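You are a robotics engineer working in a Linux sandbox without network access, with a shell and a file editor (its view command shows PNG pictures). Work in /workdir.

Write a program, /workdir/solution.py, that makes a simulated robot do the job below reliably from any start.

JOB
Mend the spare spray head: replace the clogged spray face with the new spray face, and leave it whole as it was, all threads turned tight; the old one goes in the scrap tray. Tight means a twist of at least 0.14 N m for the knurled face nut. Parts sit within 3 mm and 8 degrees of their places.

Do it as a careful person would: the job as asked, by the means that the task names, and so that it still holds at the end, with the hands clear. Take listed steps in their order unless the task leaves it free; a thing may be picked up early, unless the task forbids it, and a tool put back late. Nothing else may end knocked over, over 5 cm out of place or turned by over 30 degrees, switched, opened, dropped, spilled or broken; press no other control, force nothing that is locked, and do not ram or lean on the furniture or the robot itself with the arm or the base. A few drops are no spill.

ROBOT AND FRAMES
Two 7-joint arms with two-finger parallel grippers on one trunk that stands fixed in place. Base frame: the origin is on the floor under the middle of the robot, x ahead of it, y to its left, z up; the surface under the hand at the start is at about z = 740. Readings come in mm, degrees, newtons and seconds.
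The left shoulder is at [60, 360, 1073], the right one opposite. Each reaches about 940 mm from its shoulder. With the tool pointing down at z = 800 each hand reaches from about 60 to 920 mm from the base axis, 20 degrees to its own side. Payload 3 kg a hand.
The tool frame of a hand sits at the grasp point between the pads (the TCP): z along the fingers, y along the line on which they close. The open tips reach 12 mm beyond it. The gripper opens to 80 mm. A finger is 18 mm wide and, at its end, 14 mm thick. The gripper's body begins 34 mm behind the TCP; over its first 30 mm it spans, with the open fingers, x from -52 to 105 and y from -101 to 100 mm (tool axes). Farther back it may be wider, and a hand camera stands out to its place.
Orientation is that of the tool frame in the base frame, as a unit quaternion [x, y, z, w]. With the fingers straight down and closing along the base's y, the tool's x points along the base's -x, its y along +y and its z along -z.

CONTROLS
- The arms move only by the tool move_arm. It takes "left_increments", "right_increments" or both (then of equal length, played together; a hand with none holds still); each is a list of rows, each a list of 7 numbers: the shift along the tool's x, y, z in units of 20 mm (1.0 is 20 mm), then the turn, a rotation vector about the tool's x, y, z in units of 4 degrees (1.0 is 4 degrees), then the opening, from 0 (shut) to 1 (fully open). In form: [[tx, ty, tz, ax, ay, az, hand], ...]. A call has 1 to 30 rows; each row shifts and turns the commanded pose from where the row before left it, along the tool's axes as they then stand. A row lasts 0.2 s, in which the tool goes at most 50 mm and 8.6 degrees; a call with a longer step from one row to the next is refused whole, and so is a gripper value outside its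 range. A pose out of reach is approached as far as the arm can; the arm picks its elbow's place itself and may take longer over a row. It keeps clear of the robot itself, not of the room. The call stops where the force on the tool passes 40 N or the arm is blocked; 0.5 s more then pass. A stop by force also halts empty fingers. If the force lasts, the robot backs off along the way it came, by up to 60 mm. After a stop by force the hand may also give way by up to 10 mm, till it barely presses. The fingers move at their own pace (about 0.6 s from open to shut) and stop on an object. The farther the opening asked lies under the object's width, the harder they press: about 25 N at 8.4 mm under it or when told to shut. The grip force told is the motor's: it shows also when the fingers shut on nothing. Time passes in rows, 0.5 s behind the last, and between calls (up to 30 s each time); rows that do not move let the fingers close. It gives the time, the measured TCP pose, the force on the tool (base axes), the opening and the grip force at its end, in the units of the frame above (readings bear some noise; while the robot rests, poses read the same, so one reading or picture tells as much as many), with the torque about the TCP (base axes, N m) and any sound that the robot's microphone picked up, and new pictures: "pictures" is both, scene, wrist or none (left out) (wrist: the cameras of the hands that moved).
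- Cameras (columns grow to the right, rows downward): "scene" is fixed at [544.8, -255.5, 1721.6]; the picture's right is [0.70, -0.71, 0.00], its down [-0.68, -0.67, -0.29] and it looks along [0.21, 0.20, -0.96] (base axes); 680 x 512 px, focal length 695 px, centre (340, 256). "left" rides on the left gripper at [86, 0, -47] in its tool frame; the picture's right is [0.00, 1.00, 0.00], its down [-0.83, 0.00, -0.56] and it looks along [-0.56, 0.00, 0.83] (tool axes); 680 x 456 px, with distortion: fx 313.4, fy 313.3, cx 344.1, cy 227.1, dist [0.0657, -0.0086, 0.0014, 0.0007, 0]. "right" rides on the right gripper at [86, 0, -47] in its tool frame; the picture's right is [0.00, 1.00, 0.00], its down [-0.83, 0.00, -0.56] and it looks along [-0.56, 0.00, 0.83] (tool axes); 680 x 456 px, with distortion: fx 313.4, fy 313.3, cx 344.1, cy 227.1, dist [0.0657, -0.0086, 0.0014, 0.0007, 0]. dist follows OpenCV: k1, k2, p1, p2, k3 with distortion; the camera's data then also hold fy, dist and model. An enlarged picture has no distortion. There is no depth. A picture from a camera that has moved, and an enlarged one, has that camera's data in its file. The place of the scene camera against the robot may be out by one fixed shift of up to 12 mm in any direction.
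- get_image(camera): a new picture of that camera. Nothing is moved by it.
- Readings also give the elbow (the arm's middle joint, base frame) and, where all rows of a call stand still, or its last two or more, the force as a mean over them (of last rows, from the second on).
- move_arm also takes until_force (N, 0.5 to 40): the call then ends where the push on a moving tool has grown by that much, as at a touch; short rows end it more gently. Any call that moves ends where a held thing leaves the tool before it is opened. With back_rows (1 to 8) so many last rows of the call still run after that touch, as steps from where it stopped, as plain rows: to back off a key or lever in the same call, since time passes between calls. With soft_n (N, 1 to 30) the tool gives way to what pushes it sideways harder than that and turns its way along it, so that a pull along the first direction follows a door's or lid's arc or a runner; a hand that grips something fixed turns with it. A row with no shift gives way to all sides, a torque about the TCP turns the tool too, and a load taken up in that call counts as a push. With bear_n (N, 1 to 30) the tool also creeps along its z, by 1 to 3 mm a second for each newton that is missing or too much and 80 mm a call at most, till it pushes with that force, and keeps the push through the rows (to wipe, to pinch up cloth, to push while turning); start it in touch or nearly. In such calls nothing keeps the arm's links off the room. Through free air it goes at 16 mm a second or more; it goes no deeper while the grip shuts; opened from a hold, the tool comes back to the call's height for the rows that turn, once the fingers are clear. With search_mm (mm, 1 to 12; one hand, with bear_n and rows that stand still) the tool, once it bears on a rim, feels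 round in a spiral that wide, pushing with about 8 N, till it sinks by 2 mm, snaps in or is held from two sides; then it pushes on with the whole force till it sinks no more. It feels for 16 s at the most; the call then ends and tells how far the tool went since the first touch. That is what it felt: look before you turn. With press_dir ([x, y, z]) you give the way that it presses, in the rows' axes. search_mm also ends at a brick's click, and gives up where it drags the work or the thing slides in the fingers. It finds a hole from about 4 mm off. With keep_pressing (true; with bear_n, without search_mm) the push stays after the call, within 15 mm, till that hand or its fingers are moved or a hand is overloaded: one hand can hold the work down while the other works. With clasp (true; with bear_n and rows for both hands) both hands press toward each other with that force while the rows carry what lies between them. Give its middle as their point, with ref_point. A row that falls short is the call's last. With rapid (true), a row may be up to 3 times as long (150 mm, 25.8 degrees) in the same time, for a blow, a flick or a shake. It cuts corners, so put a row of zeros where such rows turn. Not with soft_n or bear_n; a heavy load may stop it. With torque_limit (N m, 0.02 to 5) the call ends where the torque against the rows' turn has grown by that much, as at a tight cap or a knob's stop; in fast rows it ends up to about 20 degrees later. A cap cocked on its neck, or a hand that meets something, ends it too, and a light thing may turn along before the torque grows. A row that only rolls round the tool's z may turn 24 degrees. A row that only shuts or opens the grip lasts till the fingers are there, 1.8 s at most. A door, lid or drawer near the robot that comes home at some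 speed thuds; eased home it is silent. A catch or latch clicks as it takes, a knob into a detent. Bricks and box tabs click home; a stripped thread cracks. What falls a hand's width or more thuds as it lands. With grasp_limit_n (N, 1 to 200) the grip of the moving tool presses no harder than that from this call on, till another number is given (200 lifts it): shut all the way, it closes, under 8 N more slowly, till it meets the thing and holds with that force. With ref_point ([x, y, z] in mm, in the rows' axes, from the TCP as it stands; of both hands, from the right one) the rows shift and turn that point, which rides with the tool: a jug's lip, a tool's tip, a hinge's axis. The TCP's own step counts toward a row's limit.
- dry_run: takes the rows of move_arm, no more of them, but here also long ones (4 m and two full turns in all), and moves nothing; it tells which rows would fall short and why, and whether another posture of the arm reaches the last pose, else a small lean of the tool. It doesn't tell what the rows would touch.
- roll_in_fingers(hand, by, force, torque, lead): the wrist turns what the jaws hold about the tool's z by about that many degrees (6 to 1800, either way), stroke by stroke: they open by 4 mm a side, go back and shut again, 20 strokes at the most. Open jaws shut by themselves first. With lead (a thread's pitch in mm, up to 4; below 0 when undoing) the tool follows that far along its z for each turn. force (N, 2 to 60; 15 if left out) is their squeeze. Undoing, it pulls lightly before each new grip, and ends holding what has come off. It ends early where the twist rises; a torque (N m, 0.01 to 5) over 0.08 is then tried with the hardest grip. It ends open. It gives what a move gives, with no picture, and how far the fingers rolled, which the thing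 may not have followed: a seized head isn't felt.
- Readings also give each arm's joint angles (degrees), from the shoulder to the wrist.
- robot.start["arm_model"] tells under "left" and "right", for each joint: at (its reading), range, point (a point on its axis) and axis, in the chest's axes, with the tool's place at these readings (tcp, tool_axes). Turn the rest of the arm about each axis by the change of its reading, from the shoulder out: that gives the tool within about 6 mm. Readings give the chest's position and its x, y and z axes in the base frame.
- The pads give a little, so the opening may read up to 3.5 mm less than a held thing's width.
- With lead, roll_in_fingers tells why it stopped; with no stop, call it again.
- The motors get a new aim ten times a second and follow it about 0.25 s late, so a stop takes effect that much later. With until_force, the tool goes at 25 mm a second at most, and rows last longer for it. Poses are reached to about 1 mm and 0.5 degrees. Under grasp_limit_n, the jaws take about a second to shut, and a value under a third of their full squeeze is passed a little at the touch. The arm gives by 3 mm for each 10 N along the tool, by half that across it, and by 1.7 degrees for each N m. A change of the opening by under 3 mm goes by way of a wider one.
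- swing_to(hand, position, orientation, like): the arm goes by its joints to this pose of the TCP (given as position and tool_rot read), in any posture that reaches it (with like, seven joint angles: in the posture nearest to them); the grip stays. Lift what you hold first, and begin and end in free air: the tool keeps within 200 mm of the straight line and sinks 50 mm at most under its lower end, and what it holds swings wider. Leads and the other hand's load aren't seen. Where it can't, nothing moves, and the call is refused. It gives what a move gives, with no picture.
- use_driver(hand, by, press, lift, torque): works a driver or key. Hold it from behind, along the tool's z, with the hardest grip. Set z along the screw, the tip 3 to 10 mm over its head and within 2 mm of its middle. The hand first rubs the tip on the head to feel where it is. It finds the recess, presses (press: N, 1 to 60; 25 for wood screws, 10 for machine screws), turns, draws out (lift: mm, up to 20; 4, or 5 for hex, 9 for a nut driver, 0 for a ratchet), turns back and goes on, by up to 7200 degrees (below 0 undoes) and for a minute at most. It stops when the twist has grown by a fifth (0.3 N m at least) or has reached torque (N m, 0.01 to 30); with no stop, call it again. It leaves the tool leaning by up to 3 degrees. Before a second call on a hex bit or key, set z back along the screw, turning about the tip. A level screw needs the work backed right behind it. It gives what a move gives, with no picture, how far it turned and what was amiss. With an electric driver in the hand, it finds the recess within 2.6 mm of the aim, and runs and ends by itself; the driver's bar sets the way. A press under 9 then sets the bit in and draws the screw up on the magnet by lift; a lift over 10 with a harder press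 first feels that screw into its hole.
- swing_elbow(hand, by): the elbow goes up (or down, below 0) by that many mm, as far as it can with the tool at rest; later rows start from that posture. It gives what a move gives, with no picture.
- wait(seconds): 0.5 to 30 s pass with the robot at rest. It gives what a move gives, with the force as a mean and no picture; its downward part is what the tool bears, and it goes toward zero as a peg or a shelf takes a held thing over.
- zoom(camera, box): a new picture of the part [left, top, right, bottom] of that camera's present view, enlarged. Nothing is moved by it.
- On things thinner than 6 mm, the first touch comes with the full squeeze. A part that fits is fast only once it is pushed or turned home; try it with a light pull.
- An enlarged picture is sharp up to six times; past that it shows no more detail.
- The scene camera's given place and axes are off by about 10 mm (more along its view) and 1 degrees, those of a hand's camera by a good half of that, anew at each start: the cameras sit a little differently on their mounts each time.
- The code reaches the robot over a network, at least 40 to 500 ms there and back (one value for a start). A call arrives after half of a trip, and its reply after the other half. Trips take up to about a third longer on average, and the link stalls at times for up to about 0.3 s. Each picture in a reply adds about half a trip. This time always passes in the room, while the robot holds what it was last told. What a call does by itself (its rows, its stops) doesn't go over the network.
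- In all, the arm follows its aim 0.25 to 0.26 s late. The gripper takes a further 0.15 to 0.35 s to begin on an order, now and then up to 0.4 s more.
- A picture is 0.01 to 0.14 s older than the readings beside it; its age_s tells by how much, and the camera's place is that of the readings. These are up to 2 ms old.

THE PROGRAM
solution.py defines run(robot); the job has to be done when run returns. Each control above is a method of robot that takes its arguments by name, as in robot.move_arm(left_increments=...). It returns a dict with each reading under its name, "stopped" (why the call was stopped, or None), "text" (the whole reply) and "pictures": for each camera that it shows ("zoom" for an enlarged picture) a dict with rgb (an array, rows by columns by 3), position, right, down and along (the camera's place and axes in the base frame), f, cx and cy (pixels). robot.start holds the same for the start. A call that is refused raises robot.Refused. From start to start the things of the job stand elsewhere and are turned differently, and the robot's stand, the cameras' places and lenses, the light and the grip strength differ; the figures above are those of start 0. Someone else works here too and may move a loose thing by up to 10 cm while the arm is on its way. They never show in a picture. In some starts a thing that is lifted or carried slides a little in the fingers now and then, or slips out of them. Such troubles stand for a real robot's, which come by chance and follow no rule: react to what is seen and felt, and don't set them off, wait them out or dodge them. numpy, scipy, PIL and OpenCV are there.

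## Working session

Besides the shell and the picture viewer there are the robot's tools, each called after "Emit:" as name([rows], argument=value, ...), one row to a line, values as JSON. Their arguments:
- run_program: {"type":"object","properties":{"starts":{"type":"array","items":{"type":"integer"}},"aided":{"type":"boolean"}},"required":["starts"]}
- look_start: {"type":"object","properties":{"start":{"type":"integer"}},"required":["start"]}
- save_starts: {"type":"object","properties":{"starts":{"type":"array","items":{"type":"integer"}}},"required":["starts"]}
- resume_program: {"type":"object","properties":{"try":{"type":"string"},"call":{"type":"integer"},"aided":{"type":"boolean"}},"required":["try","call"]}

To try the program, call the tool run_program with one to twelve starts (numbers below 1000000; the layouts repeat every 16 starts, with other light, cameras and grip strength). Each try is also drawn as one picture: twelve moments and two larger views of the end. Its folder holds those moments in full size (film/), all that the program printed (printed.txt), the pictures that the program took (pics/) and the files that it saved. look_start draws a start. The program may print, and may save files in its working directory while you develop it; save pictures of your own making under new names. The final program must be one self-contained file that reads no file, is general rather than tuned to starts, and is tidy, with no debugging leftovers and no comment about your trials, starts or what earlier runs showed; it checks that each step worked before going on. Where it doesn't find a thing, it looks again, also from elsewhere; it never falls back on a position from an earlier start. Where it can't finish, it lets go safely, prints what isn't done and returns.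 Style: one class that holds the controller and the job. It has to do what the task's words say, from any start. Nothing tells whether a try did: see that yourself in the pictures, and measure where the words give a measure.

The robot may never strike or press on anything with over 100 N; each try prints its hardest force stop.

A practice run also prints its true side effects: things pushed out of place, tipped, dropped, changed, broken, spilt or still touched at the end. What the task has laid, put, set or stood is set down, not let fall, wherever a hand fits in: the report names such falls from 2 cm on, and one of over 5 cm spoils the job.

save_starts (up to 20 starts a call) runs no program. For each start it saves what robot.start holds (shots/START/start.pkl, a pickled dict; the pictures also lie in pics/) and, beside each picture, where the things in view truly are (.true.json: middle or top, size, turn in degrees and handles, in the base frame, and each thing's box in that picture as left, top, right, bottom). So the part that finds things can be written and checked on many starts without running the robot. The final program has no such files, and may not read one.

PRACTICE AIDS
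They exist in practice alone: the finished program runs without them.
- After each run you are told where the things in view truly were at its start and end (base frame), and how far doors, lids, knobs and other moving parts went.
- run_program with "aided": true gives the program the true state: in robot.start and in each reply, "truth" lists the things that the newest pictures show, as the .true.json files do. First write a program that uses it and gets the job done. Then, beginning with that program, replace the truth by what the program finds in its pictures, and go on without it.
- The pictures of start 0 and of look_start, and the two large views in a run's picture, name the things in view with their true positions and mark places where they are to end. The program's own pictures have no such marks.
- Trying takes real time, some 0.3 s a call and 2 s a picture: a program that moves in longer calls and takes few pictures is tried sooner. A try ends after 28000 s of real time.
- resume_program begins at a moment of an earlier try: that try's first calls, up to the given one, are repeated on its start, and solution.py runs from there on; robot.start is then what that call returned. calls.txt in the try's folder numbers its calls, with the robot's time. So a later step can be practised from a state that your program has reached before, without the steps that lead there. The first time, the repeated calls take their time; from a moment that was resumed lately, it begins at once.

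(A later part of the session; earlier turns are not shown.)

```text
   . t440 n1 r 784.9,-54.8,849.3 e-0.2,-0.1,59 F0.7,-0.5,-0.5 Tz0.21 o21.1 g28.2 j9,54,-9,64,-33 el1152  knurled f[785, -55, 840]y-136t0
   . t441 n1 r 784.9,-54.8,849.3 e-0.2,-0.1,56 F0.7,0.2,-0.4 Tz0.2 o21.1 g28.2 j8,54,-8,64,-30 el1151  knurled f[785, -55, 840]y-139t0
   . t441 n1 r 784.9,-54.9,849.3 e-0.1,-0.1,53 F-0.3,-0.2,-0.3 Tz0.16 o21.1 g27.6 j8,54,-8,64,-28 el1152  knurled f[785, -55, 840]y-140t0
   . t442 n1 r 784.8,-55.0,849.3 e-0.1,-0.0,50 F-1.1,-0.2,-0.2 Tz0.27 o21.2 g27.0 j8,54,-8,64,-24 el1152  knurled f[785, -55, 840]y-141t0
  < tighten True  cpu0.0
 > let_go_on_head knurled face nut
  . t443 n1 r 784.8,-55.0,849.4 e-0.1,-0.0,50 F0.0,0.1,-0.0 Tz-0.01 o42.1 g0.1 j8,54,-8,64,-24 el1152  
  . t444 n2 r 784.4,-54.6,868.9 e-0.1,-0.0,50 F0.8,-0.7,-0.2 Tz-0.03 o42.1 g0.0 j8,54,-7,66,-24 el1159  
 > nut_height
  . t445 n1 r 784.8,-55.0,874.6 e-0.2,0.1,50 F-0.3,0.2,0.3 Tz-0.02 o42.1 g0.0 j8,54,-7,66,-24 el1162  
  . t446 n1 r 784.8,-55.3,875.5 e-0.1,-0.0,50 F-0.0,-0.1,0.0 Tz-0.02 o0.0 g19.6 j8,54,-7,66,-24 el1162  
  . t449 n8 r 785.8,-54.9,863.4 e-0.1,-0.0,50 F-0.8,-0.6,0.2 Tz0.02 o0.0 g19.5 j8,54,-7,66,-24 el1157 stopped in row 8 (right hand): the force on the tool changed by as much as was asked; the commanded pose now lies on the row's line, as far along as t 
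  . t450 n1 r 785.4,-54.1,882.5 e-0.2,0.2,50 F0.1,-0.3,-0.6 Tz0.01 o0.0 g19.9 j8,54,-7,67,-24 el1164  
 < nut_height 0.00  cpu0.0
> recover None
 . t451 n2 l 470.0,519.9,999.6 e-0.1,0.1,0 F0.7,0.7,0.1 Tz-0.02 o80.1 g0.1 j-2,144,-0,49,-21 el1400  
. t455 n21 r 469.2,-521.1,998.4 e0.1,-0.3,0 F0.7,0.1,-0.4 Tz0.0 o79.9 g0.1 j-11,145,-3,48,-20 el1401

start 48: the program ran to its end; ended at 472 s after 263 calls; force stops 0; side effects: none; picture: runs/016_start48/film.png
truly, at the start (base frame, mm): spare spray valve middle [690.0, -105.0, 791.0], turned -81.0 degrees; new spray face middle [833.0, -25.0, 746.0], turned 1.0 degrees; bumper ring middle [683.0, -66.0, 820.0], turned -81.0 degrees; knurled face nut middle [683.0, -66.0, 840.0], turned -81.0 degrees; clogged spray face middle [683.0, -66.0, 824.0], turned -81.0 degrees; scrap top [819.0, -314.0, 744.0], turned -118.0 degrees
truly, at the end (base frame, mm): spare spray valve middle [689.0, -105.0, 791.0], turned -80.0 degrees; new spray face middle [682.0, -66.0, 824.0], turned -110.0 degrees; bumper ring middle [681.0, -65.0, 820.0], turned -117.0 degrees; knurled face nut middle [681.0, -65.0, 840.0], turned -138.0 degrees; clogged spray face middle [831.0, -320.0, 750.0], turned -100.0 degrees; scrap top [819.0, -314.0, 744.0], turned -118.0 degrees; blue tape gun middle [764.0, 645.0, 769.0], turned 5.0 degrees
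1.5 g26.2 j12,94,-11,47,-21 el1262  knurled f[681, -65, 840]y-136t0
   . t450 n1 r 681.4,-65.5,849.1 e-0.2,-0.2,50 F-5.7,2.1,0.0 Tz0.15 o21.6 g25.8 j11,94,-10,46,-18 el1260  knurled f[681, -65, 840]y-136t0
   . t451 n1 r 681.6,-65.4,849.1 e-0.0,0.1,47 F-6.0,2.0,-0.1 Tz0.16 o21.6 g26.4 j11,94,-10,47,-16 el1262  knurled f[681, -65, 840]y-136t0
   . t452 n1 r 681.7,-65.1,849.0 e-0.4,0.1,44 F-5.1,2.8,-0.2 Tz0.13 o21.5 g25.2 j10,94,-9,47,-13 el1261  knurled f[681, -65, 840]y-136t0
   . t453 n1 r 681.9,-65.0,849.0 e-0.1,0.1,40 F-5.2,4.0,0.0 Tz0.07 o21.3 g25.9 j9,94,-9,47,-10 el1260  knurled f[681, -65, 840]y-136t0
   . t454 n1 r 682.0,-65.0,849.0 e-0.2,-0.1,37 F-1.4,3.4,0.2 Tz0.02 o21.3 g26.3 j9,94,-8,47,-7 el1263  knurled f[681, -65, 840]y-136t0
   . t455 n1 r 682.1,-64.9,849.0 e-0.1,0.1,34 F-1.3,3.0,1.0 Tz0.09 o21.4 g26.0 j8,94,-8,47,-4 el1260  knurled f[681, -65, 840]y-136t0
   . t456 n1 r 682.2,-64.9,849.0 e-0.2,0.2,31 F-5.2,2.3,-0.3 Tz0.08 o21.2 g26.1 j8,94,-7,47,-2 el1259  knurled f[681, -65, 840]y-136t0
   . t456 n1 r 682.2,-64.8,849.2 e-0.1,-0.0,28 F-2.4,2.3,1.5 Tz0.27 o21.2 g26.6 j7,94,-7,46,1 el1260  knurled f[681, -65, 840]y-136t0
   . t457 n1 r 682.1,-64.9,849.2 e0.0,0.0,26 F-2.5,1.9,0.2 Tz0.27 o21.1 g25.9 j7,94,-6,46,3 el1262  knurled f[681, -65, 840]y-137t0
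   . t458 n1 r 682.0,-65.0,849.2 e-0.2,-0.2,22 F-3.1,2.5,0.0 Tz0.17 o21.2 g26.1 j6,94,-6,46,6 el1263  knurled f[681, -65, 840]y-138t0
  < tighten True  cpu0.1
 > let_go_on_head knurled face nut
  . t460 n1 r 682.9,-67.1,849.0 e-0.2,-0.2,22 F-0.8,1.0,-0.0 Tz-0.04 o42.3 g0.2 j6,94,-6,46,7 el1263  
  . t461 n2 r 682.7,-66.9,869.7 e-0.2,-0.2,22 F0.5,0.2,-0.1 Tz-0.04 o42.3 g0.1 j6,94,-5,48,6 el1272  
 > nut_height
  . t462 n1 r 684.6,-67.4,875.8 e-0.2,-0.0,22 F0.4,0.1,0.5 Tz-0.01 o42.3 g0.0 j6,94,-5,49,6 el1274  
  . t463 n1 r 684.6,-67.4,875.8 e-0.2,-0.0,22 F0.1,0.2,-0.1 Tz-0.01 o0.2 g18.9 j6,94,-5,49,6 el1274  
  . t465 n8 r 684.1,-67.5,863.4 e-0.2,-0.0,22 F0.4,0.3,0.8 Tz-0.01 o0.2 g18.5 j6,94,-6,48,6 el1267 stopped in row 8 (right hand): the force on the tool changed by as much as was asked; the commanded pose now lies on the row's line, as far along as t 
  . t466 n1 r 684.1,-67.5,883.1 e-0.2,-0.2,22 F0.6,-0.2,-0.5 Tz-0.02 o0.2 g17.5 j6,94,-5,50,6 el1275  
 < nut_height 0.00  cpu0.0
> recover None
 . t467 n2 l 470.3,520.4,999.8 e0.1,-0.0,0 F-0.2,0.6,0.2 Tz0.01 o79.9 g0.0 j2,144,0,48,-22 el1398  
. t472 n19 r 470.9,-520.3,999.8 e0.0,0.0,0 F0.6,0.0,0.3 Tz0.01 o79.7 g0.0 j-14,144,-4,49,-18 el1397

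start 51: the program ran to its end; ended at 643 s after 287 calls; force stops 0; side effects: none; picture: runs/016_start51/film.png
truly, at the start (base frame, mm): spare spray valve middle [706.0, 19.0, 791.0], turned -112.0 degrees; new spray face middle [793.0, 285.0, 750.0], turned 161.0 degrees; bumper ring middle [720.0, 56.0, 820.0], turned -112.0 degrees; knurled face nut middle [720.0, 56.0, 840.0], turned -112.0 degrees; clogged spray face middle [720.0, 56.0, 824.0], turned -112.0 degrees; scrap top [779.0, -205.0, 744.0], turned -76.0 degrees; spare parts pan middle [755.0, 250.0, 747.0], turned -90.0 degrees
truly, at the end (base frame, mm): spare spray valve middle [707.0, 23.0, 791.0], turned -111.0 degrees; new spray face middle [721.0, 60.0, 824.0], turned 177.0 degrees; bumper ring middle [721.0, 60.0, 820.0], turned -113.0 degrees; knurled face nut middle [721.0, 60.0, 840.0], turned 172.0 degrees; clogged spray face middle [784.0, -205.0, 750.0], turned -132.0 degrees; scrap top [779.0, -205.0, 744.0], turned -76.0 degrees; blue tape gun middle [714.0, 745.0, 769.0], turned 5.0 degrees
0]y-172t0
  . t613 n1 l 719.4,57.2,848.8 e0.0,0.0,46 F-0.2,-0.2,-0.2 Tz-0.02 o36.6 g0.0 j-8,82,7,52,67 el1231  
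  . t615 n5 l 720.1,57.5,849.3 e0.0,-0.2,-70 F-0.7,-0.4,-0.4 Tz-0.01 o36.6 g0.0 j14,82,-13,52,-39 el1230  
  . t616 n1 l 720.2,55.9,848.5 e-0.2,0.1,-69 F-0.5,0.3,0.2 Tz0.02 o36.6 g0.1 j13,81,-12,52,-38 el1225  
  > close_on knurled face nut
   . t618 n1 l 721.8,57.7,848.3 e-0.1,0.1,-69 F2.1,0.9,0.1 Tz0.02 o20.9 g22.0 j13,81,-12,52,-38 el1225  
  < close_on None offset [-1.8, -0.0, 7.8][0.0, 0.0, -1.0] at [720.8, 55.4, 840.5] true knurled f[721, 60, 840]y-172t0 cpu0.0
  > tighten
   . t619 n1 l 721.7,57.6,848.3 e-0.1,0.1,-72 F3.1,2.1,0.1 Tz0.09 o20.9 g22.3 j14,81,-13,52,-40 el1226  knurled f[721, 60, 840]y-175t0
   . t620 n1 l 721.5,57.6,848.3 e-0.1,0.1,-75 F3.3,3.4,0.5 Tz0.05 o20.9 g21.6 j14,81,-13,52,-43 el1226  knurled f[721, 60, 840]y-178t0
   . t622 n1 l 721.4,57.5,848.3 e-0.2,-0.0,-77 F3.6,2.7,-0.1 Tz0.14 o20.9 g21.8 j15,81,-14,52,-46 el1226  knurled f[721, 60, 840]y179t0
   . t623 n1 l 721.2,57.6,848.2 e-0.2,-0.0,-80 F3.4,1.4,-0.1 Tz0.17 o20.9 g22.2 j15,81,-14,52,-48 el1225  knurled f[721, 60, 840]y177t0
   . t624 n1 l 721.1,57.6,848.2 e0.0,0.0,-83 F0.0,2.6,0.8 Tz0.2 o20.9 g21.4 j16,81,-15,53,-51 el1224  knurled f[721, 60, 840]y174t0
   . t625 n1 l 720.9,57.3,848.2 e-0.0,0.2,-87 F0.9,1.8,0.7 Tz0.26 o21.0 g21.8 j16,81,-15,53,-54 el1222  knurled f[721, 60, 840]y172t0
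  < tighten True  cpu0.0
 > let_go_on_head knurled face nut
  . t627 n1 l 720.4,55.8,848.0 e-0.0,0.2,-87 F0.4,1.3,0.0 Tz0.0 o42.4 g0.0 j16,81,-15,53,-54 el1227  
  . t628 n2 l 720.3,56.6,870.6 e-0.0,0.2,-87 F0.4,0.0,0.0 Tz-0.02 o42.4 g0.0 j17,81,-15,55,-55 el1237  
 > nut_height
  . t630 n1 l 720.9,54.8,875.1 e-0.0,0.2,-87 F0.4,-0.2,-1.0 Tz0.0 o42.4 g0.1 j17,81,-15,55,-55 el1234  
  . t632 n1 l 720.9,54.9,875.5 e-0.0,0.2,-87 F0.2,-0.0,0.1 Tz0.02 o0.0 g17.3 j17,81,-15,55,-55 el1236  
  . t635 n8 l 721.1,55.0,863.1 e-0.0,0.2,-87 F1.1,-0.7,0.2 Tz0.0 o0.0 g16.9 j17,81,-15,54,-55 el1230 stopped in row 8 (left hand): the force on the tool changed by as much as was asked; the commanded pose now lies on the row's line, as far along as th 
  . t636 n1 l 721.0,54.5,882.6 e0.1,0.1,-87 F-0.1,0.5,-1.0 Tz-0.01 o0.0 g16.9 j17,81,-15,56,-55 el1239  
 < nut_height -0.30  cpu0.0
> recover None
 . t637 n2 r 470.0,-520.0,999.9 e-0.0,-0.1,-0 F0.3,0.2,-0.2 Tz0.0 o79.9 g0.0 j-2,144,-0,48,-21 el1398  
. t642 n20 l 468.0,519.3,999.3 e-0.1,-0.2,0 F0.2,0.3,0.3 Tz-0.02 o80.2 g0.0 j-4,145,-1,48,-20 el1398
```

```bash
cd /workdir; ls; ls runs | tail -30; cat build.sh; wc -l src/*; cat dev/lib.py
```

```text
build.sh
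dev
pics
runs
shots
solution.py
src
start0
011_start2
012_start2
013_start12
013_start6
014_start12
014_start8
015_start16
015_start18
015_start19
015_start20
015_start21
015_start23
015_start25
015_start26
015_start27
015_start29
015_start30
015_start31
016_start17
016_start18
016_start22
016_start24
016_start25
016_start28
016_start30
016_start35
016_start37
016_start44
016_start48
016_start51
#!/bin/bash
# usage: build.sh [final | dev [extra files]]
cd /workdir
if [ "$1" = final ]; then cat src/a_head.py <(echo) src/b_vision.py src/c_motion.py src/d_look.py src/e_job.py src/z_tail.py > solution.py
else shift; cat src/a_head.py <(echo) src/b_vision.py src/c_motion.py src/d_look.py src/e_job.py dev/wrap.py "$@" dev/tail.py > solution.py; fi
python3 -m py_compile solution.py && wc -l solution.py; python3 -m pyflakes solution.py 2>/dev/null; rm -rf __pycache__
  108 src/a_head.py
  372 src/b_vision.py
  229 src/c_motion.py
  210 src/d_look.py
  451 src/e_job.py
    4 src/z_tail.py
 1374 total
import pickle,json,glob,sys,time,numpy as np
from PIL import Image
exec(''.join(open(f'/workdir/src/{n}.py').read() for n in 'a_head b_vision c_motion d_look e_job'.split()))
np.set_printoptions(precision=2,suppress=True,linewidth=200)
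def load(run,n):
    D=pickle.load(open(f'/workdir/runs/{run}/v{n:03d}.pkl','rb'))
    J=SprayHeadRepair(Record(start=pickle.load(open('/workdir/shots/0/start.pkl','rb'))))
    h=J.hand=D['hand']; J.grey[h]=D['grey']; J.mount[h]=D['mount']; J.opening[h]=D['opening']
    J.state=dict(J.state); J.state[h+'_position']=D['pose'][0]; J.state[h+'_tool_rot']=D['pose'][1]
    v=J.as_view(D['pic'],h); J.look=lambda *a:v
    return J,v,D
def rgb8(v): return np.clip(v.rgb,0,255).astype(np.uint8).copy()
def dots(im,P,c):
    for p in P: cv2.circle(im,(int(round(p[0])),int(round(p[1]))),1,c,-1)
def poly(im,P,c): cv2.polylines(im,[np.round(P*8).astype(np.int32)],True,c,1,cv2.LINE_AA,3)
def mont(ims,cols=2,out='/tmp/a.png',scale=1):
    ims=[cv2.resize(i,(int(680*scale),int(456*scale)),interpolation=cv2.INTER_AREA) for i in ims]
    while len(ims)%cols: ims.append(0*ims[0])
    Image.fromarray(np.vstack([np.hstack(ims[i:i+cols]) for i in range(0,len(ims),cols)])).save(out)
def load_many(run,ns):
    J=None;V=[]
    for n in ns:
        j,v,D=load(run,n); J=J or j; J.grey[v.hand]=D['grey']; J.mount[v.hand]=D['mount']; V.append(v)
    return J,V,D
```

```bash
cd /workdir; cat src/a_head.py src/b_vision.py
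```

```text
"""Mend the spare spray head.

The nut and the bumper ring come off and are parked on the table, the clogged face goes in the scrap
tray, the new face goes on the stud, the ring is pushed home and the nut is turned tight.
Lengths are in mm and angles in degrees, in the base frame unless the tool frame is named.
"""
from contextlib import suppress
from itertools import product
from types import SimpleNamespace as Record

import cv2
import numpy as np
from numpy.linalg import norm
from scipy.optimize import least_squares
from scipy.spatial.transform import Rotation

UP = np.array([0.0, 0.0, 1.0])
DOWN = Rotation.from_quat([0, 1, 0, 0])
HANDS = ("left", "right")
SIDE = {"left": 1, "right": -1}
OTHER = {"left": "right", "right": "left"}

# The robot.
TABLE_Z = 740.0
SHOULDER = np.array([60.0, 360.0, 1073.0])
WRIST_REACH, WRIST_BACK, WRIST_ASIDE = 708.0, 207.0, 88.0
WRIST_MIDDLE, WRIST_SPAN = -45.0, 150.0
CAMERA_AT = np.array([86.0, 0.0, -47.0])
CAMERA_AXES = np.array([[0, 1, 0], [-0.827, 0, -0.562], [-0.562, 0, 0.827]]).T
FINGER_TIP = 12.4
GRIPPER_BODY = np.array(list(product(np.linspace(-52, 105, 9), np.linspace(-101, 101, 11), (-34, -95))))
REST = np.array([470.0, 520.0, 1000.0])
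VANTAGES = np.array([[500.0, 170.0, 1120.0], [600.0, 280.0, 1080.0], [440.0, 60.0, 1060.0]])
EASY_REACH = 785.0
TRIES = 12

# The work. Heights on the head count from the top of a seated spray face.
FACE_TOP_Z = TABLE_Z + 90
STUD_TOP, GASKET = 12.0, -12.0
PITCH, THREAD, STROKE = 1.0, 6.0, 240.0
SNUG, TIGHT, FIRM, SQUEEZE = 0.1, 0.16, 0.21, 34
HEAD_ON_PLATE = 40.0
PLATE, TRAY, PAN, LEAFLET_WIDTH = (180, 110), (140, 110), (170, 170), 420
HOLES = np.array([[r * np.cos(a), r * np.sin(a), 0]
                  for r in (13.5, 17.5) for a in np.radians(np.arange(0, 360, 30))])

# The map of the table top: its middle, its cells to a side, and their width.
MAP_MIDDLE, MAP_CELLS, MAP_STEP = np.array([700.0, 0.0]), 600, 2.0
MAP = MAP_MIDDLE + MAP_STEP * (np.moveaxis(np.indices((MAP_CELLS, MAP_CELLS)), 0, 2) - MAP_CELLS // 2)


class SprayHeadRepair:
    """The controller and the job. A step that fails for good raises RuntimeError."""

    def __init__(self, robot):
        self.robot = robot
        self.state = robot.start
        self.lens = dict(robot.start["pictures"])
        self.grey = {hand: np.median(self.lens[hand]["rgb"].reshape(-1, 3), axis=0) for hand in HANDS}
        self.mount = {hand: np.zeros(6) for hand in HANDS}
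        self.hand = self.main = "left"
        self.opening = {hand: 80.0 for hand in HANDS}
        self.loads = {hand: None for hand in HANDS}
        self.heard, self.blocked, self.doubted, self.head_lost = "", [], None, True
        self.head = self.plate = self.tray = self.pan = self.leaflet = self.rough = None
        self.nut = self.new_part("knurled face nut", "brass", 10.5, 8.5,
                                 [(-10.5, 10.8), (5, 10.9), (9.1, 11), (10.5, 9.8)])
        self.ring = self.new_part("bumper ring", "green", -10, 1.5,
                                  [(-14, 29.7), (10, 30), (12.5, 29.7), (14, 28.6)])
        self.old = self.new_part("clogged spray face", "tan", -6, 7.5, [(-6, 24), (6, 24)])
        self.new = self.new_part("new spray face", "white", -6, 7.5, [(-6, 24), (6, 24)])
        self.parts = [self.nut, self.ring, self.old, self.new]
        self.new.on_head = False

    @staticmethod
    def new_part(name, tint, seat, grip, profile):
        """A round part. seat: its middle's height on the head; grip: the TCP's height over its middle;
        profile: (height, radius) pairs from its middle; axis: where its top points; sure: whether that is known."""
        profile = np.array(profile, float)
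        return Record(name=name, tint=tint, seat=seat, grip=grip, profile=profile, is_face=tint in ("tan", "white"),
                      half=profile[-1, 0], radius=round(profile[:, 1].max()), on_head=True, at=None, axis=UP, sure=True)

    # ------------------------------------------------------------------ geometry

    @staticmethod
    def heading(angle):
        return np.array([np.cos(np.radians(angle)), np.sin(np.radians(angle)), 0.0])

    @staticmethod
    def spin(angle):
        return Rotation.from_euler("z", angle, degrees=True)

    @staticmethod
    def angle_between(a, b):
        return np.degrees(np.arctan2(norm(np.cross(a, b)), np.dot(a, b)))

    def turn_onto(self, a, b):
        """The least rotation that takes direction a to direction b."""
        axis = np.cross(a, b)
        axis = axis / norm(axis) if norm(axis) > 1e-9 else np.array([1.0, 0.0, 0.0])
        return Rotation.from_rotvec(axis * self.angle_between(a, b), degrees=True)

    def circles(self, profile, at, axis, count=48):
        """Points on the circles of a profile that is set at a place along an axis."""
        a = np.linspace(0, 2 * np.pi, count, endpoint=False)
        local = np.concatenate([np.c_[r * np.cos(a), r * np.sin(a), np.full(count, z)] for z, r in profile])
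        return at + self.turn_onto(UP, axis).apply(local)

    # ------------------------------------------------------------------ pictures

    def as_view(self, picture, hand):
        """A picture without distortion, balanced so that the table is grey, with its camera's given pose."""
        rgb = picture["rgb"]
        if "dist" in picture:
            matrix = np.array([[picture["f"], 0, picture["cx"]], [0, picture["f"], picture["cy"]], [0, 0, 1]])
            maps = cv2.initUndistortRectifyMap(matrix, np.array(picture["dist"]), None, matrix, rgb.shape[1::-1],
                                               cv2.CV_32FC1)
            rgb = cv2.remap(rgb, *maps, cv2.INTER_LINEAR, borderMode=cv2.BORDER_REPLICATE)
        axes = np.array([picture["right"], picture["down"], picture["along"]]).T
        return Record(rgb=(rgb * (140 / self.grey[hand])).astype(np.float32), hand=hand, f=picture["f"],
                      open=self.opening[hand] > 70,
                      origin=np.array(picture["position"]), axes=Rotation.from_matrix(axes).as_matrix(),
                      middle=np.array([picture["cx"], picture["cy"]]))

    def camera(self, view):
        """The camera's place and axes, corrected for the way it sits on its mount."""
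        mount = self.mount[view.hand]
        return (view.origin + view.axes @ mount[:3],
                view.axes @ Rotation.from_rotvec(mount[3:], degrees=True).as_matrix())

    def project(self, view, points):
        origin, axes = self.camera(view)
        local = (points - origin) @ axes
        return view.middle + view.f * local[..., :2] / np.maximum(local[..., 2:], 1)

    def on_level(self, view, pixels, z):
        """Where the rays through these pixels meet the level plane at height z."""
        origin, axes = self.camera(view)
        rays = np.c_[(pixels - view.middle) / view.f, np.ones(len(pixels))] @ axes.T
        return origin + rays * ((z - origin[2]) / rays[:, 2])[:, None]

    def scale(self, view, point):
        """Pixels to the mm at a point."""
        origin, axes = self.camera(view)
        return view.f / max((point - origin) @ axes[:, 2], 30)

    @staticmethod
    def sample(image, pixels):
        return cv2.remap(image, pixels.astype(np.float32), None, cv2.INTER_LINEAR, borderMode=cv2.BORDER_REPLICATE)

    def top_view(self, view, image, z, middle=MAP_MIDDLE, cells=MAP_CELLS, step=MAP_STEP):
        """The image laid on the level plane at z (rows along x, columns along y), and where it is seen."""
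        line = (np.arange(cells) - cells // 2) * step
        x, y = np.meshgrid(middle[0] + line, middle[1] + line, indexing="ij")
        pixels = self.project(view, np.dstack([x, y, np.full_like(x, z)]))
        seen = np.all((pixels > 2) & (pixels < np.array(image.shape[1::-1]) - 3), axis=2)
        across, down = np.moveaxis(pixels - view.middle, 2, 0) / view.f
        seen &= (down < 0.27) | (abs(across) < 0.28) if view.open else down < 0.1
        image = cv2.GaussianBlur(image, (0, 0), 0.4 * max(1, step * self.scale(view, np.r_[middle[:2], z])))
        return self.sample(image, pixels), seen

    @staticmethod
    def tint(view, name):
        """How much each pixel shows a colour; from 0.5 on it counts as that colour."""
        r, g, b = cv2.split(cv2.GaussianBlur(view.rgb, (0, 0), 0.8))
        warm = (r - b) / (r + b + 25)
        warm -= np.clip(np.median(warm[::4, ::4]), -0.05, 0.05)
        amount = {
            "green": lambda: np.minimum((g - r) / (g + r + 20) / 0.3, (g - b) / (g + b + 20) * 12 + 0.5),
            "brass": lambda: warm / 0.2 * (g > 0.6 * r) * (g < 1.15 * r),
            "red": lambda: (r - g) / (r + g + 25) * 4 - 0.8,
            "tan": lambda: warm / 0.16 * (warm < 0.3) * (g > 0.7 * r),
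            "white": lambda: np.log((r + g + b + 15) / 435) / 1.2 + 0.3,
            "dark": lambda: (125 - (r + g + b) / 3) / 70 * (r < 1.5 * g),
        }[name]()
        return np.clip(amount, 0, 1).astype(np.float32)

    @staticmethod
    def brightness(view):
        return np.log(view.rgb.mean(axis=2) + 10)

    @staticmethod
    def kernel(shape, reach, yaw=0.0, step=MAP_STEP):
        """A filter from shape(u, v), with u along the yaw and v across it."""
        line = np.arange(-int(reach / step), int(reach / step) + 1) * step
        x, y = np.meshgrid(line, line, indexing="ij")
        c, s = np.cos(np.radians(yaw)), np.sin(np.radians(yaw))
        return shape(c * x + s * y, c * y - s * x).astype(np.float32)

    @staticmethod
    def mean_under(image, kernel):
        return cv2.filter2D(image, -1, kernel / kernel.sum(), borderType=cv2.BORDER_CONSTANT)

    # ------------------------------------------------------------------ finding things roughly

    def merged(self, views, feature, z):
        """The least of a feature over the views that see each place of the map."""
        flats = [self.top_view(view, feature(view), z) for view in views]
        least = np.min([np.where(seen, flat, 2) for flat, seen in flats], axis=0)
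        return least * (least < 2)

    def before_leaflet(self):
        """The part of the map on the robot's side of the leaflet's lower edge."""
        if self.leaflet is None:
            return np.ones((MAP_CELLS, MAP_CELLS), bool)
        offset = MAP - self.leaflet.at[:2]
        behind, aside = offset @ self.heading(self.leaflet.yaw)[:2], offset @ self.heading(self.leaflet.yaw + 90)[:2]
        return (behind < -4) | (abs(aside) > LEAFLET_WIDTH / 2 + 30 + behind)

    @staticmethod
    def best_turned(image, yaws, rate):
        """Turns the map by each yaw, so that its rows run along it, and gives the best place by rate(map)."""
        best = None
        for yaw in yaws:
            turn = cv2.getRotationMatrix2D((MAP_CELLS // 2,) * 2, float(yaw), 1)
            score = rate(cv2.warpAffine(image, turn, image.shape[:2], flags=cv2.INTER_LINEAR | cv2.WARP_INVERSE_MAP))
            _, most, _, cell = cv2.minMaxLoc(score)
            if best is None or most > best.score:
                column, row = turn @ (*cell, 1)
                best = Record(score=most, yaw=yaw, at=np.r_[MAP[0, 0] + MAP_STEP * np.array([row, column]), TABLE_Z])
        return best

    def best_rectangle(self, image, size, inner, outer, least):
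        """The rectangle whose inner band has most of a feature and whose outer band has least; or None.
        A band is a range of distances from the outline, below 0 inside it."""
        def band_mean(turned, band):
            boxes = [[int((side + 2 * grow) / MAP_STEP) | 1 for side in size[::-1]] for grow in band]
            low, high = (cv2.boxFilter(turned, -1, box, normalize=False, borderType=cv2.BORDER_CONSTANT)
                         for box in boxes)
            return (high - low) / float(np.prod(boxes[1]) - np.prod(boxes[0]))

        best = self.best_turned((image * self.before_leaflet()).astype(np.float32),
                                range(0, 90 if size[0] == size[1] else 180, 3),
                                lambda turned: band_mean(turned, inner) - band_mean(turned, outer))
        return best if best.score > least else None

    def find_tray(self, views):
        red = self.merged(views, lambda view: self.tint(view, "red"), TABLE_Z + 20)
        return self.best_rectangle(red, TRAY, (-40, 0), (4, 20), 0.5)

    def find_plate(self, views):
        """The valve's dark plate, within the arms' reach."""
        def dark(view):
            return np.maximum(self.tint(view, "dark"), self.tint(view, "green"))
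        in_reach = norm(abs(MAP) - SHOULDER[:2], axis=2) < EASY_REACH + 130
        return self.best_rectangle(self.merged(views, dark, TABLE_Z + 10) * in_reach, PLATE, (-16, 0), (0, 16), 0.3)

    def edges(self, view, z):
        """Sharp changes of brightness on the map."""
        flat, seen = self.top_view(view, self.brightness(view), z)
        slope = np.hypot(cv2.Sobel(flat, -1, 1, 0), cv2.Sobel(flat, -1, 0, 1)) / 8
        return np.minimum(slope / 0.06, 1), seen

    def find_pan(self, views):
        found = [self.best_rectangle(np.multiply(*self.edges(view, TABLE_Z + 12)), PAN, (-6, 2), (-40, -20), 0.45)
                 for view in views]
        return max(filter(None, found), key=lambda pan: pan.score, default=None)

    def unlike_table(self, views):
        """Where the map is dark or coloured in every view."""
        def unlike(view):
            rgb = cv2.GaussianBlur(view.rgb, (0, 0), 1)
            return ((np.ptp(rgb, axis=2) > 0.22 * rgb.max(axis=2)) | (rgb.mean(axis=2) < 85)).astype(np.float32)
        return self.merged(views, unlike, TABLE_Z) > 0.5

    def find_leaflet(self, views, plate):
        """The leaflet's lower edge: the nearest long step from table to paper beyond the valve's plate.
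        Its yaw points behind it."""
        def rate(turned):
            step = cv2.blur(turned, (int(LEAFLET_WIDTH / MAP_STEP), 1), borderType=cv2.BORDER_CONSTANT)
            return np.where(step > 0.5, step + 3 - MAP[..., 0] / 800, 0).astype(np.float32)

        unlike = cv2.dilate(self.unlike_table(views).astype(np.uint8), np.ones((11, 1), np.uint8))
        after_table, steps = (np.roll(unlike, 10, axis=0) == 0) & (MAP[..., 0] > plate.at[0]), []
        for view in views:
            flat, seen = self.top_view(view, self.brightness(view), TABLE_Z)
            paper = cv2.dilate(flat, np.ones((9, 1), np.uint8))
            step = np.minimum(np.roll(flat, -2, axis=0) - np.roll(flat, 2, axis=0),
                              np.roll(paper, -5, axis=0) - np.roll(paper, 7, axis=0))
            steps.append(np.clip(step / 0.15, 0, 1) * (seen & np.roll(seen, 8, axis=0) & after_table))
        best = self.best_turned(np.max(steps, axis=0), np.arange(-36, 37, 1.5), rate)
        return best if best.score > 0 else None

    def find_rough(self, views):
        """Where the map is not known to be plain table."""
        smooth = np.any([seen & (cv2.blur(edges, (5, 5)) < 0.6)
                         for edges, seen in (self.edges(view, TABLE_Z) for view in views)], axis=0)
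        rough = ~smooth | self.unlike_table(views) | ~self.before_leaflet()
        return cv2.morphologyEx(rough.astype(np.uint8), cv2.MORPH_OPEN, np.ones((5, 5), np.uint8)) > 0

    def likely_places(self, part, views, count=4):
        """Places on the table where something has the part's colour and size, the likeliest first."""
        z = TABLE_Z + part.half * (1 + part.is_face)
        radius = np.hypot(part.radius, part.half / 2)
        distance = self.kernel(np.hypot, radius + 12)
        around = self.kernel(lambda u, v: np.arctan2(u, v), radius + 12)
        score = np.full((MAP_CELLS, MAP_CELLS), -1, np.float32)
        for view in views:
            flat, seen = self.top_view(view, self.tint(view, part.tint), z)
            contrasts = []
            for middle in np.arange(0, 2 * np.pi, np.pi / 3):
                sector = np.cos(around - middle) > 0.85
                inside = sector & (distance > 0.35 * radius) & (distance < radius - 2)
                outside = sector & (distance > radius + 2) & (distance < radius + 12)
                contrasts.append(self.mean_under(flat, inside.astype(np.float32))
                                 - self.mean_under(flat, outside.astype(np.float32)))
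            score = np.maximum(score, np.sort(contrasts, axis=0)[:3].mean(axis=0) * seen)
        score[~self.before_leaflet()] = -1
        places = []
        while len(places) < count and score.max() > 0.03:
            place = MAP[np.unravel_index(score.argmax(), score.shape)]
            places.append(np.r_[place, TABLE_Z + part.half])
            score[norm(MAP - place, axis=2) < 45] = -1
        return places

    # ------------------------------------------------------------------ measuring things finely

    def dark_dots(self, view, near, width=2.0):
        """The middles of the dark dots that would be about that wide at a place."""
        scale = self.scale(view, near) * width / 2
        grey = cv2.GaussianBlur(view.rgb.mean(axis=2), (0, 0), 0.2 * scale)
        size = int(3.6 * scale) | 1
        filled = cv2.morphologyEx(grey, cv2.MORPH_CLOSE, cv2.getStructuringElement(cv2.MORPH_ELLIPSE, (size, size)))
        depth = (filled - grey) / (filled + 10)
        deepest = cv2.dilate(depth, np.ones((size // 2 | 1,) * 2, np.uint8))
        _, _, stats, middles = cv2.connectedComponentsWithStats((depth > np.maximum(0.07, deepest / 2)).astype(np.uint8))
        area, box = stats[:, 4] / scale ** 2, stats[:, 2:4] / scale
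        return middles[(area > 0.8) & (area < 6) & (box.max(axis=1) < 3.4) & (area > 0.5 * box.prod(axis=1))]

    @staticmethod
    def hole_places(pose):
        return pose[:3] + Rotation.from_rotvec(pose[3:]).apply(HOLES)

    def read_holes(self, view, near):
        """The pose of a face's top from its holes, which stand in pairs on twelve spokes; or None."""
        dots = self.dark_dots(view, near)
        flat = self.on_level(view, dots, near[2])
        gaps = norm(flat[:, None] - flat, axis=2)
        inner, outer = np.nonzero((gaps > 2.3) & (gaps < 5.8))
        hubs = flat[inner] - 3.4 * (flat[outer] - flat[inner])
        scale, found = self.scale(view, near), []
        free = np.ones(len(hubs), bool)
        while free.sum() >= 4 and len(found) < 3:
            close = (norm(hubs[:, None] - hubs, axis=2) < 2.5) & free & free[:, None]
            pairs = close[close.sum(axis=1).argmax()]
            if pairs.sum() < 4:
                break
            free &= ~pairs
            hub = hubs[pairs].mean(axis=0)
            spokes = np.arctan2(*(flat[outer[pairs]] - hub)[:, 1::-1].T)
            phase = np.angle(np.exp(12j * spokes).sum()) / 12
            index = np.round((spokes - phase) / np.radians(30)).astype(int) % 12
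            index, pixels = np.r_[index, index + 12], dots[np.r_[inner[pairs], outer[pairs]]]
            origin, size = self.camera(view)[0], np.median(norm(flat[outer[pairs]] - hub, axis=1)) / norm(HOLES[-1])
            pose = np.r_[origin + (hub - origin) / size, 0, 0, phase]
            for blur in (0.4, 0.15):
                pose = least_squares(lambda x: (self.project(view, self.hole_places(x)[index]) - pixels).ravel() / scale,
                                     pose, loss="cauchy", f_scale=blur, x_scale="jac").x
                misses = norm(self.project(view, self.hole_places(pose))[:, None] - dots, axis=2) / scale
                index = np.nonzero(misses.min(axis=1) < 0.35)[0]
                pixels = dots[misses.argmin(axis=1)[index]]
                if len(index) < 10:
                    break
            else:
                found.append(Record(at=pose[:3], axis=Rotation.from_rotvec(pose[3:]).apply(UP), pose=pose,
                                    index=index, pixels=pixels, view=view))
                found[-1].tint = self.face_tint(found[-1])
        return min(found, key=lambda face: norm(face.at - near), default=None)

    def grey_at(self, view, points):
        return self.sample(view.rgb.mean(axis=2), self.project(view, points)[None])[0]

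    def face_tint(self, face):
        """A new face has black holes in white; a clogged one has pale holes in tan."""
        holes = self.hole_places(face.pose)[face.index]
        between = face.at + Rotation.from_rotvec(face.axis * np.radians(15)).apply(holes - face.at)
        contrast = np.median(self.grey_at(face.view, holes) / (self.grey_at(face.view, between) + 1))
        return "white" if contrast < 0.45 else "tan"

    def read_gasket(self, view, near):
        """The bare head's place from its black gasket, as the top of a seated face; or None."""
        step, cells = 0.25, 320
        flat, _ = self.top_view(view, view.rgb.mean(axis=2), near[2] + GASKET, near, cells, step)
        radius = self.kernel(np.hypot, 24, step=step)
        gasket = (radius > 17.6) & (radius < 22.4)
        beside = (radius > 15.5) & (radius < 23.8) & ~gasket
        weights = (gasket / gasket.sum() - beside / beside.sum()).astype(np.float32)
        score = cv2.filter2D(np.clip((115 - flat) / 45, 0, 1), -1, weights, borderType=cv2.BORDER_CONSTANT)
        cell = np.array(np.unravel_index(score.argmax(), score.shape))
        return near + np.r_[(cell - cells // 2) * step, 0] if score.max() > 0.45 else None

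    def outline(self, view, part, at, axis):
        """The corners of a part's outline in a view. Of the new face, only the upper rim stands out."""
        profile = part.profile[-1:] * [np.sign(axis[2]), 1] if part is self.new else part.profile
        return cv2.convexHull(self.project(view, self.circles(profile, at, axis)).astype(np.float32))[:, 0]

    def plain_rim(self, view, near):
        """Points on the rim of the new face's plain side: the first sharp step on each ray from its bore."""
        scale, best, least = self.scale(view, near), None, 0.5
        bright = cv2.GaussianBlur(self.brightness(view), (0, 0), 0.25 * scale)
        radii, angles = np.arange(8, 40, 0.25), np.radians(np.arange(0, 360, 4))
        rays = np.c_[np.cos(angles), np.sin(angles)]
        for bore in self.dark_dots(view, near, 6.5):
            line = self.sample(bright, bore + scale * radii[:, None] * rays[:, None])
            steps = abs(line[:, 4:] - line[:, :-4])
            peaks = (steps > 0.05) & (steps >= cv2.dilate(steps, np.ones((1, 7), np.uint8)))
            reach = np.where(peaks.any(axis=1), radii[2 + peaks.argmax(axis=1)], np.inf)
            good = (reach > 11) & (reach < 38)
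            rough = np.mean(~good | (abs(np.where(good, reach, 0) - np.roll(reach, 1)) > 1))
            if rough < least:
                best, least = bore + scale * reach[good, None] * rays[good], rough
        return best

    def border(self, view, part, near, within=None):
        """Points on the border of the patch of the part's colour that lies nearest to a place; or None."""
        if part is self.new:
            return self.plain_rim(view, near)
        scale = self.scale(view, near)
        mask = (self.tint(view, part.tint) > 0.5).astype(np.uint8)
        if part is self.old:
            mask = cv2.morphologyEx(mask, cv2.MORPH_CLOSE, np.ones((int(5 * scale) | 1,) * 2, np.uint8))
        if within is not None:
            corners = np.round(self.outline(view, part, near, part.axis)).astype(np.int32)
            outside = cv2.fillConvexPoly(np.ones_like(mask), corners, 0)
            mask &= cv2.distanceTransform(outside, cv2.DIST_L2, 3) < within * scale
        mask = cv2.morphologyEx(mask, cv2.MORPH_OPEN, np.ones((int(1.5 * scale) | 1,) * 2, np.uint8))
        patches = [patch[:, 0] for patch in cv2.findContours(mask, cv2.RETR_EXTERNAL, cv2.CHAIN_APPROX_NONE)[0]
                   if cv2.contourArea(patch) > 1.5 * part.radius * part.half * scale ** 2]
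        if not patches:
            return None
        patch = min(patches, key=lambda patch: norm(patch.mean(axis=0) - self.project(view, near)))
        corners = cv2.convexHull(patch)[:, 0]
        corners = np.r_[corners, corners[:1]]
        way = np.r_[0, np.cumsum(norm(np.diff(corners, axis=0), axis=1))]
        points = np.column_stack([np.interp(np.linspace(0, way[-1], 140), way, line) for line in corners.T])
        points = points[np.all((points > 8) & (points < np.array(mask.shape[::-1]) - 9), axis=1)
                        & (norm(points[:, None] - patch, axis=2).min(axis=1) < 2.5 * scale)]
        return points if len(points) > 40 else None

    def outline_misses(self, view, border, part, at, axis):
        """How far, in mm, each point of a border lies outside the part's outline."""
        corners = self.outline(view, part, at, axis).astype(float)
        sides = np.roll(corners, -1, axis=0) - corners
        normals = sides[:, ::-1] * [1, -1] / norm(sides, axis=1)[:, None]
        return ((border @ normals.T - (corners * normals).sum(axis=1)).max(axis=1) + 0.5) / self.scale(view, at)

    def fit_outline(self, part, borders, at, axis, freedom, frame=DOWN):
        """The pose whose outline fits the (view, border) pairs, from a guess.
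        freedom: how far the guess may be off along the frame's axes, and about them."""
        def pose(x):
            return at + frame.apply(x[:3]), Rotation.from_rotvec(frame.apply(x[3:6]), degrees=True).apply(axis)

        def misses(x):
            return np.concatenate([self.outline_misses(view, border, part, *pose(x)) for view, border in borders]) - x[6]

        def residuals(x, blur):
            miss = misses(x - 100) / blur
            return np.r_[np.sign(miss) * np.sqrt(np.log1p(miss ** 2)), 3 * (x - 100) / np.r_[freedom, 0.1]]

        x = np.zeros(7)
        for blur in (2.0, 0.25):
            x = least_squares(residuals, x + 100, args=(blur,), diff_step=5e-4, max_nfev=25).x - 100
        place, direction = pose(x)
        return Record(at=place, axis=direction, fit=np.mean(abs(misses(x)) < 0.6), miss=np.mean(np.minimum(abs(misses(x)), 1)))

    def crossing(self, borders):
        """The point nearest to the rays through the middles of the (view, border) pairs."""
        across, sums = np.zeros((3, 3)), np.zeros(3)
        for view, border in borders:
            origin = self.camera(view)[0]
            ray = self.on_level(view, border.mean(axis=0)[None], TABLE_Z)[0] - origin
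            aside = np.eye(3) - np.outer(ray, ray) / (ray @ ray)
            across, sums = across + aside, sums + aside @ origin
        return np.linalg.solve(across, sums)

    def top_is_up(self, view, part):
        """Whether a ring or a nut that lies flat shows its top, which is smooth where its underside is open."""
        inner, outer = (np.log(10 + self.grey_at(view, self.circles([(part.half, radius)], part.at, UP)))
                        for radius in ((22.6, 26.5) if part is self.ring else (2, 6.5)))
        return np.median(outer - inner) < 0.2
```

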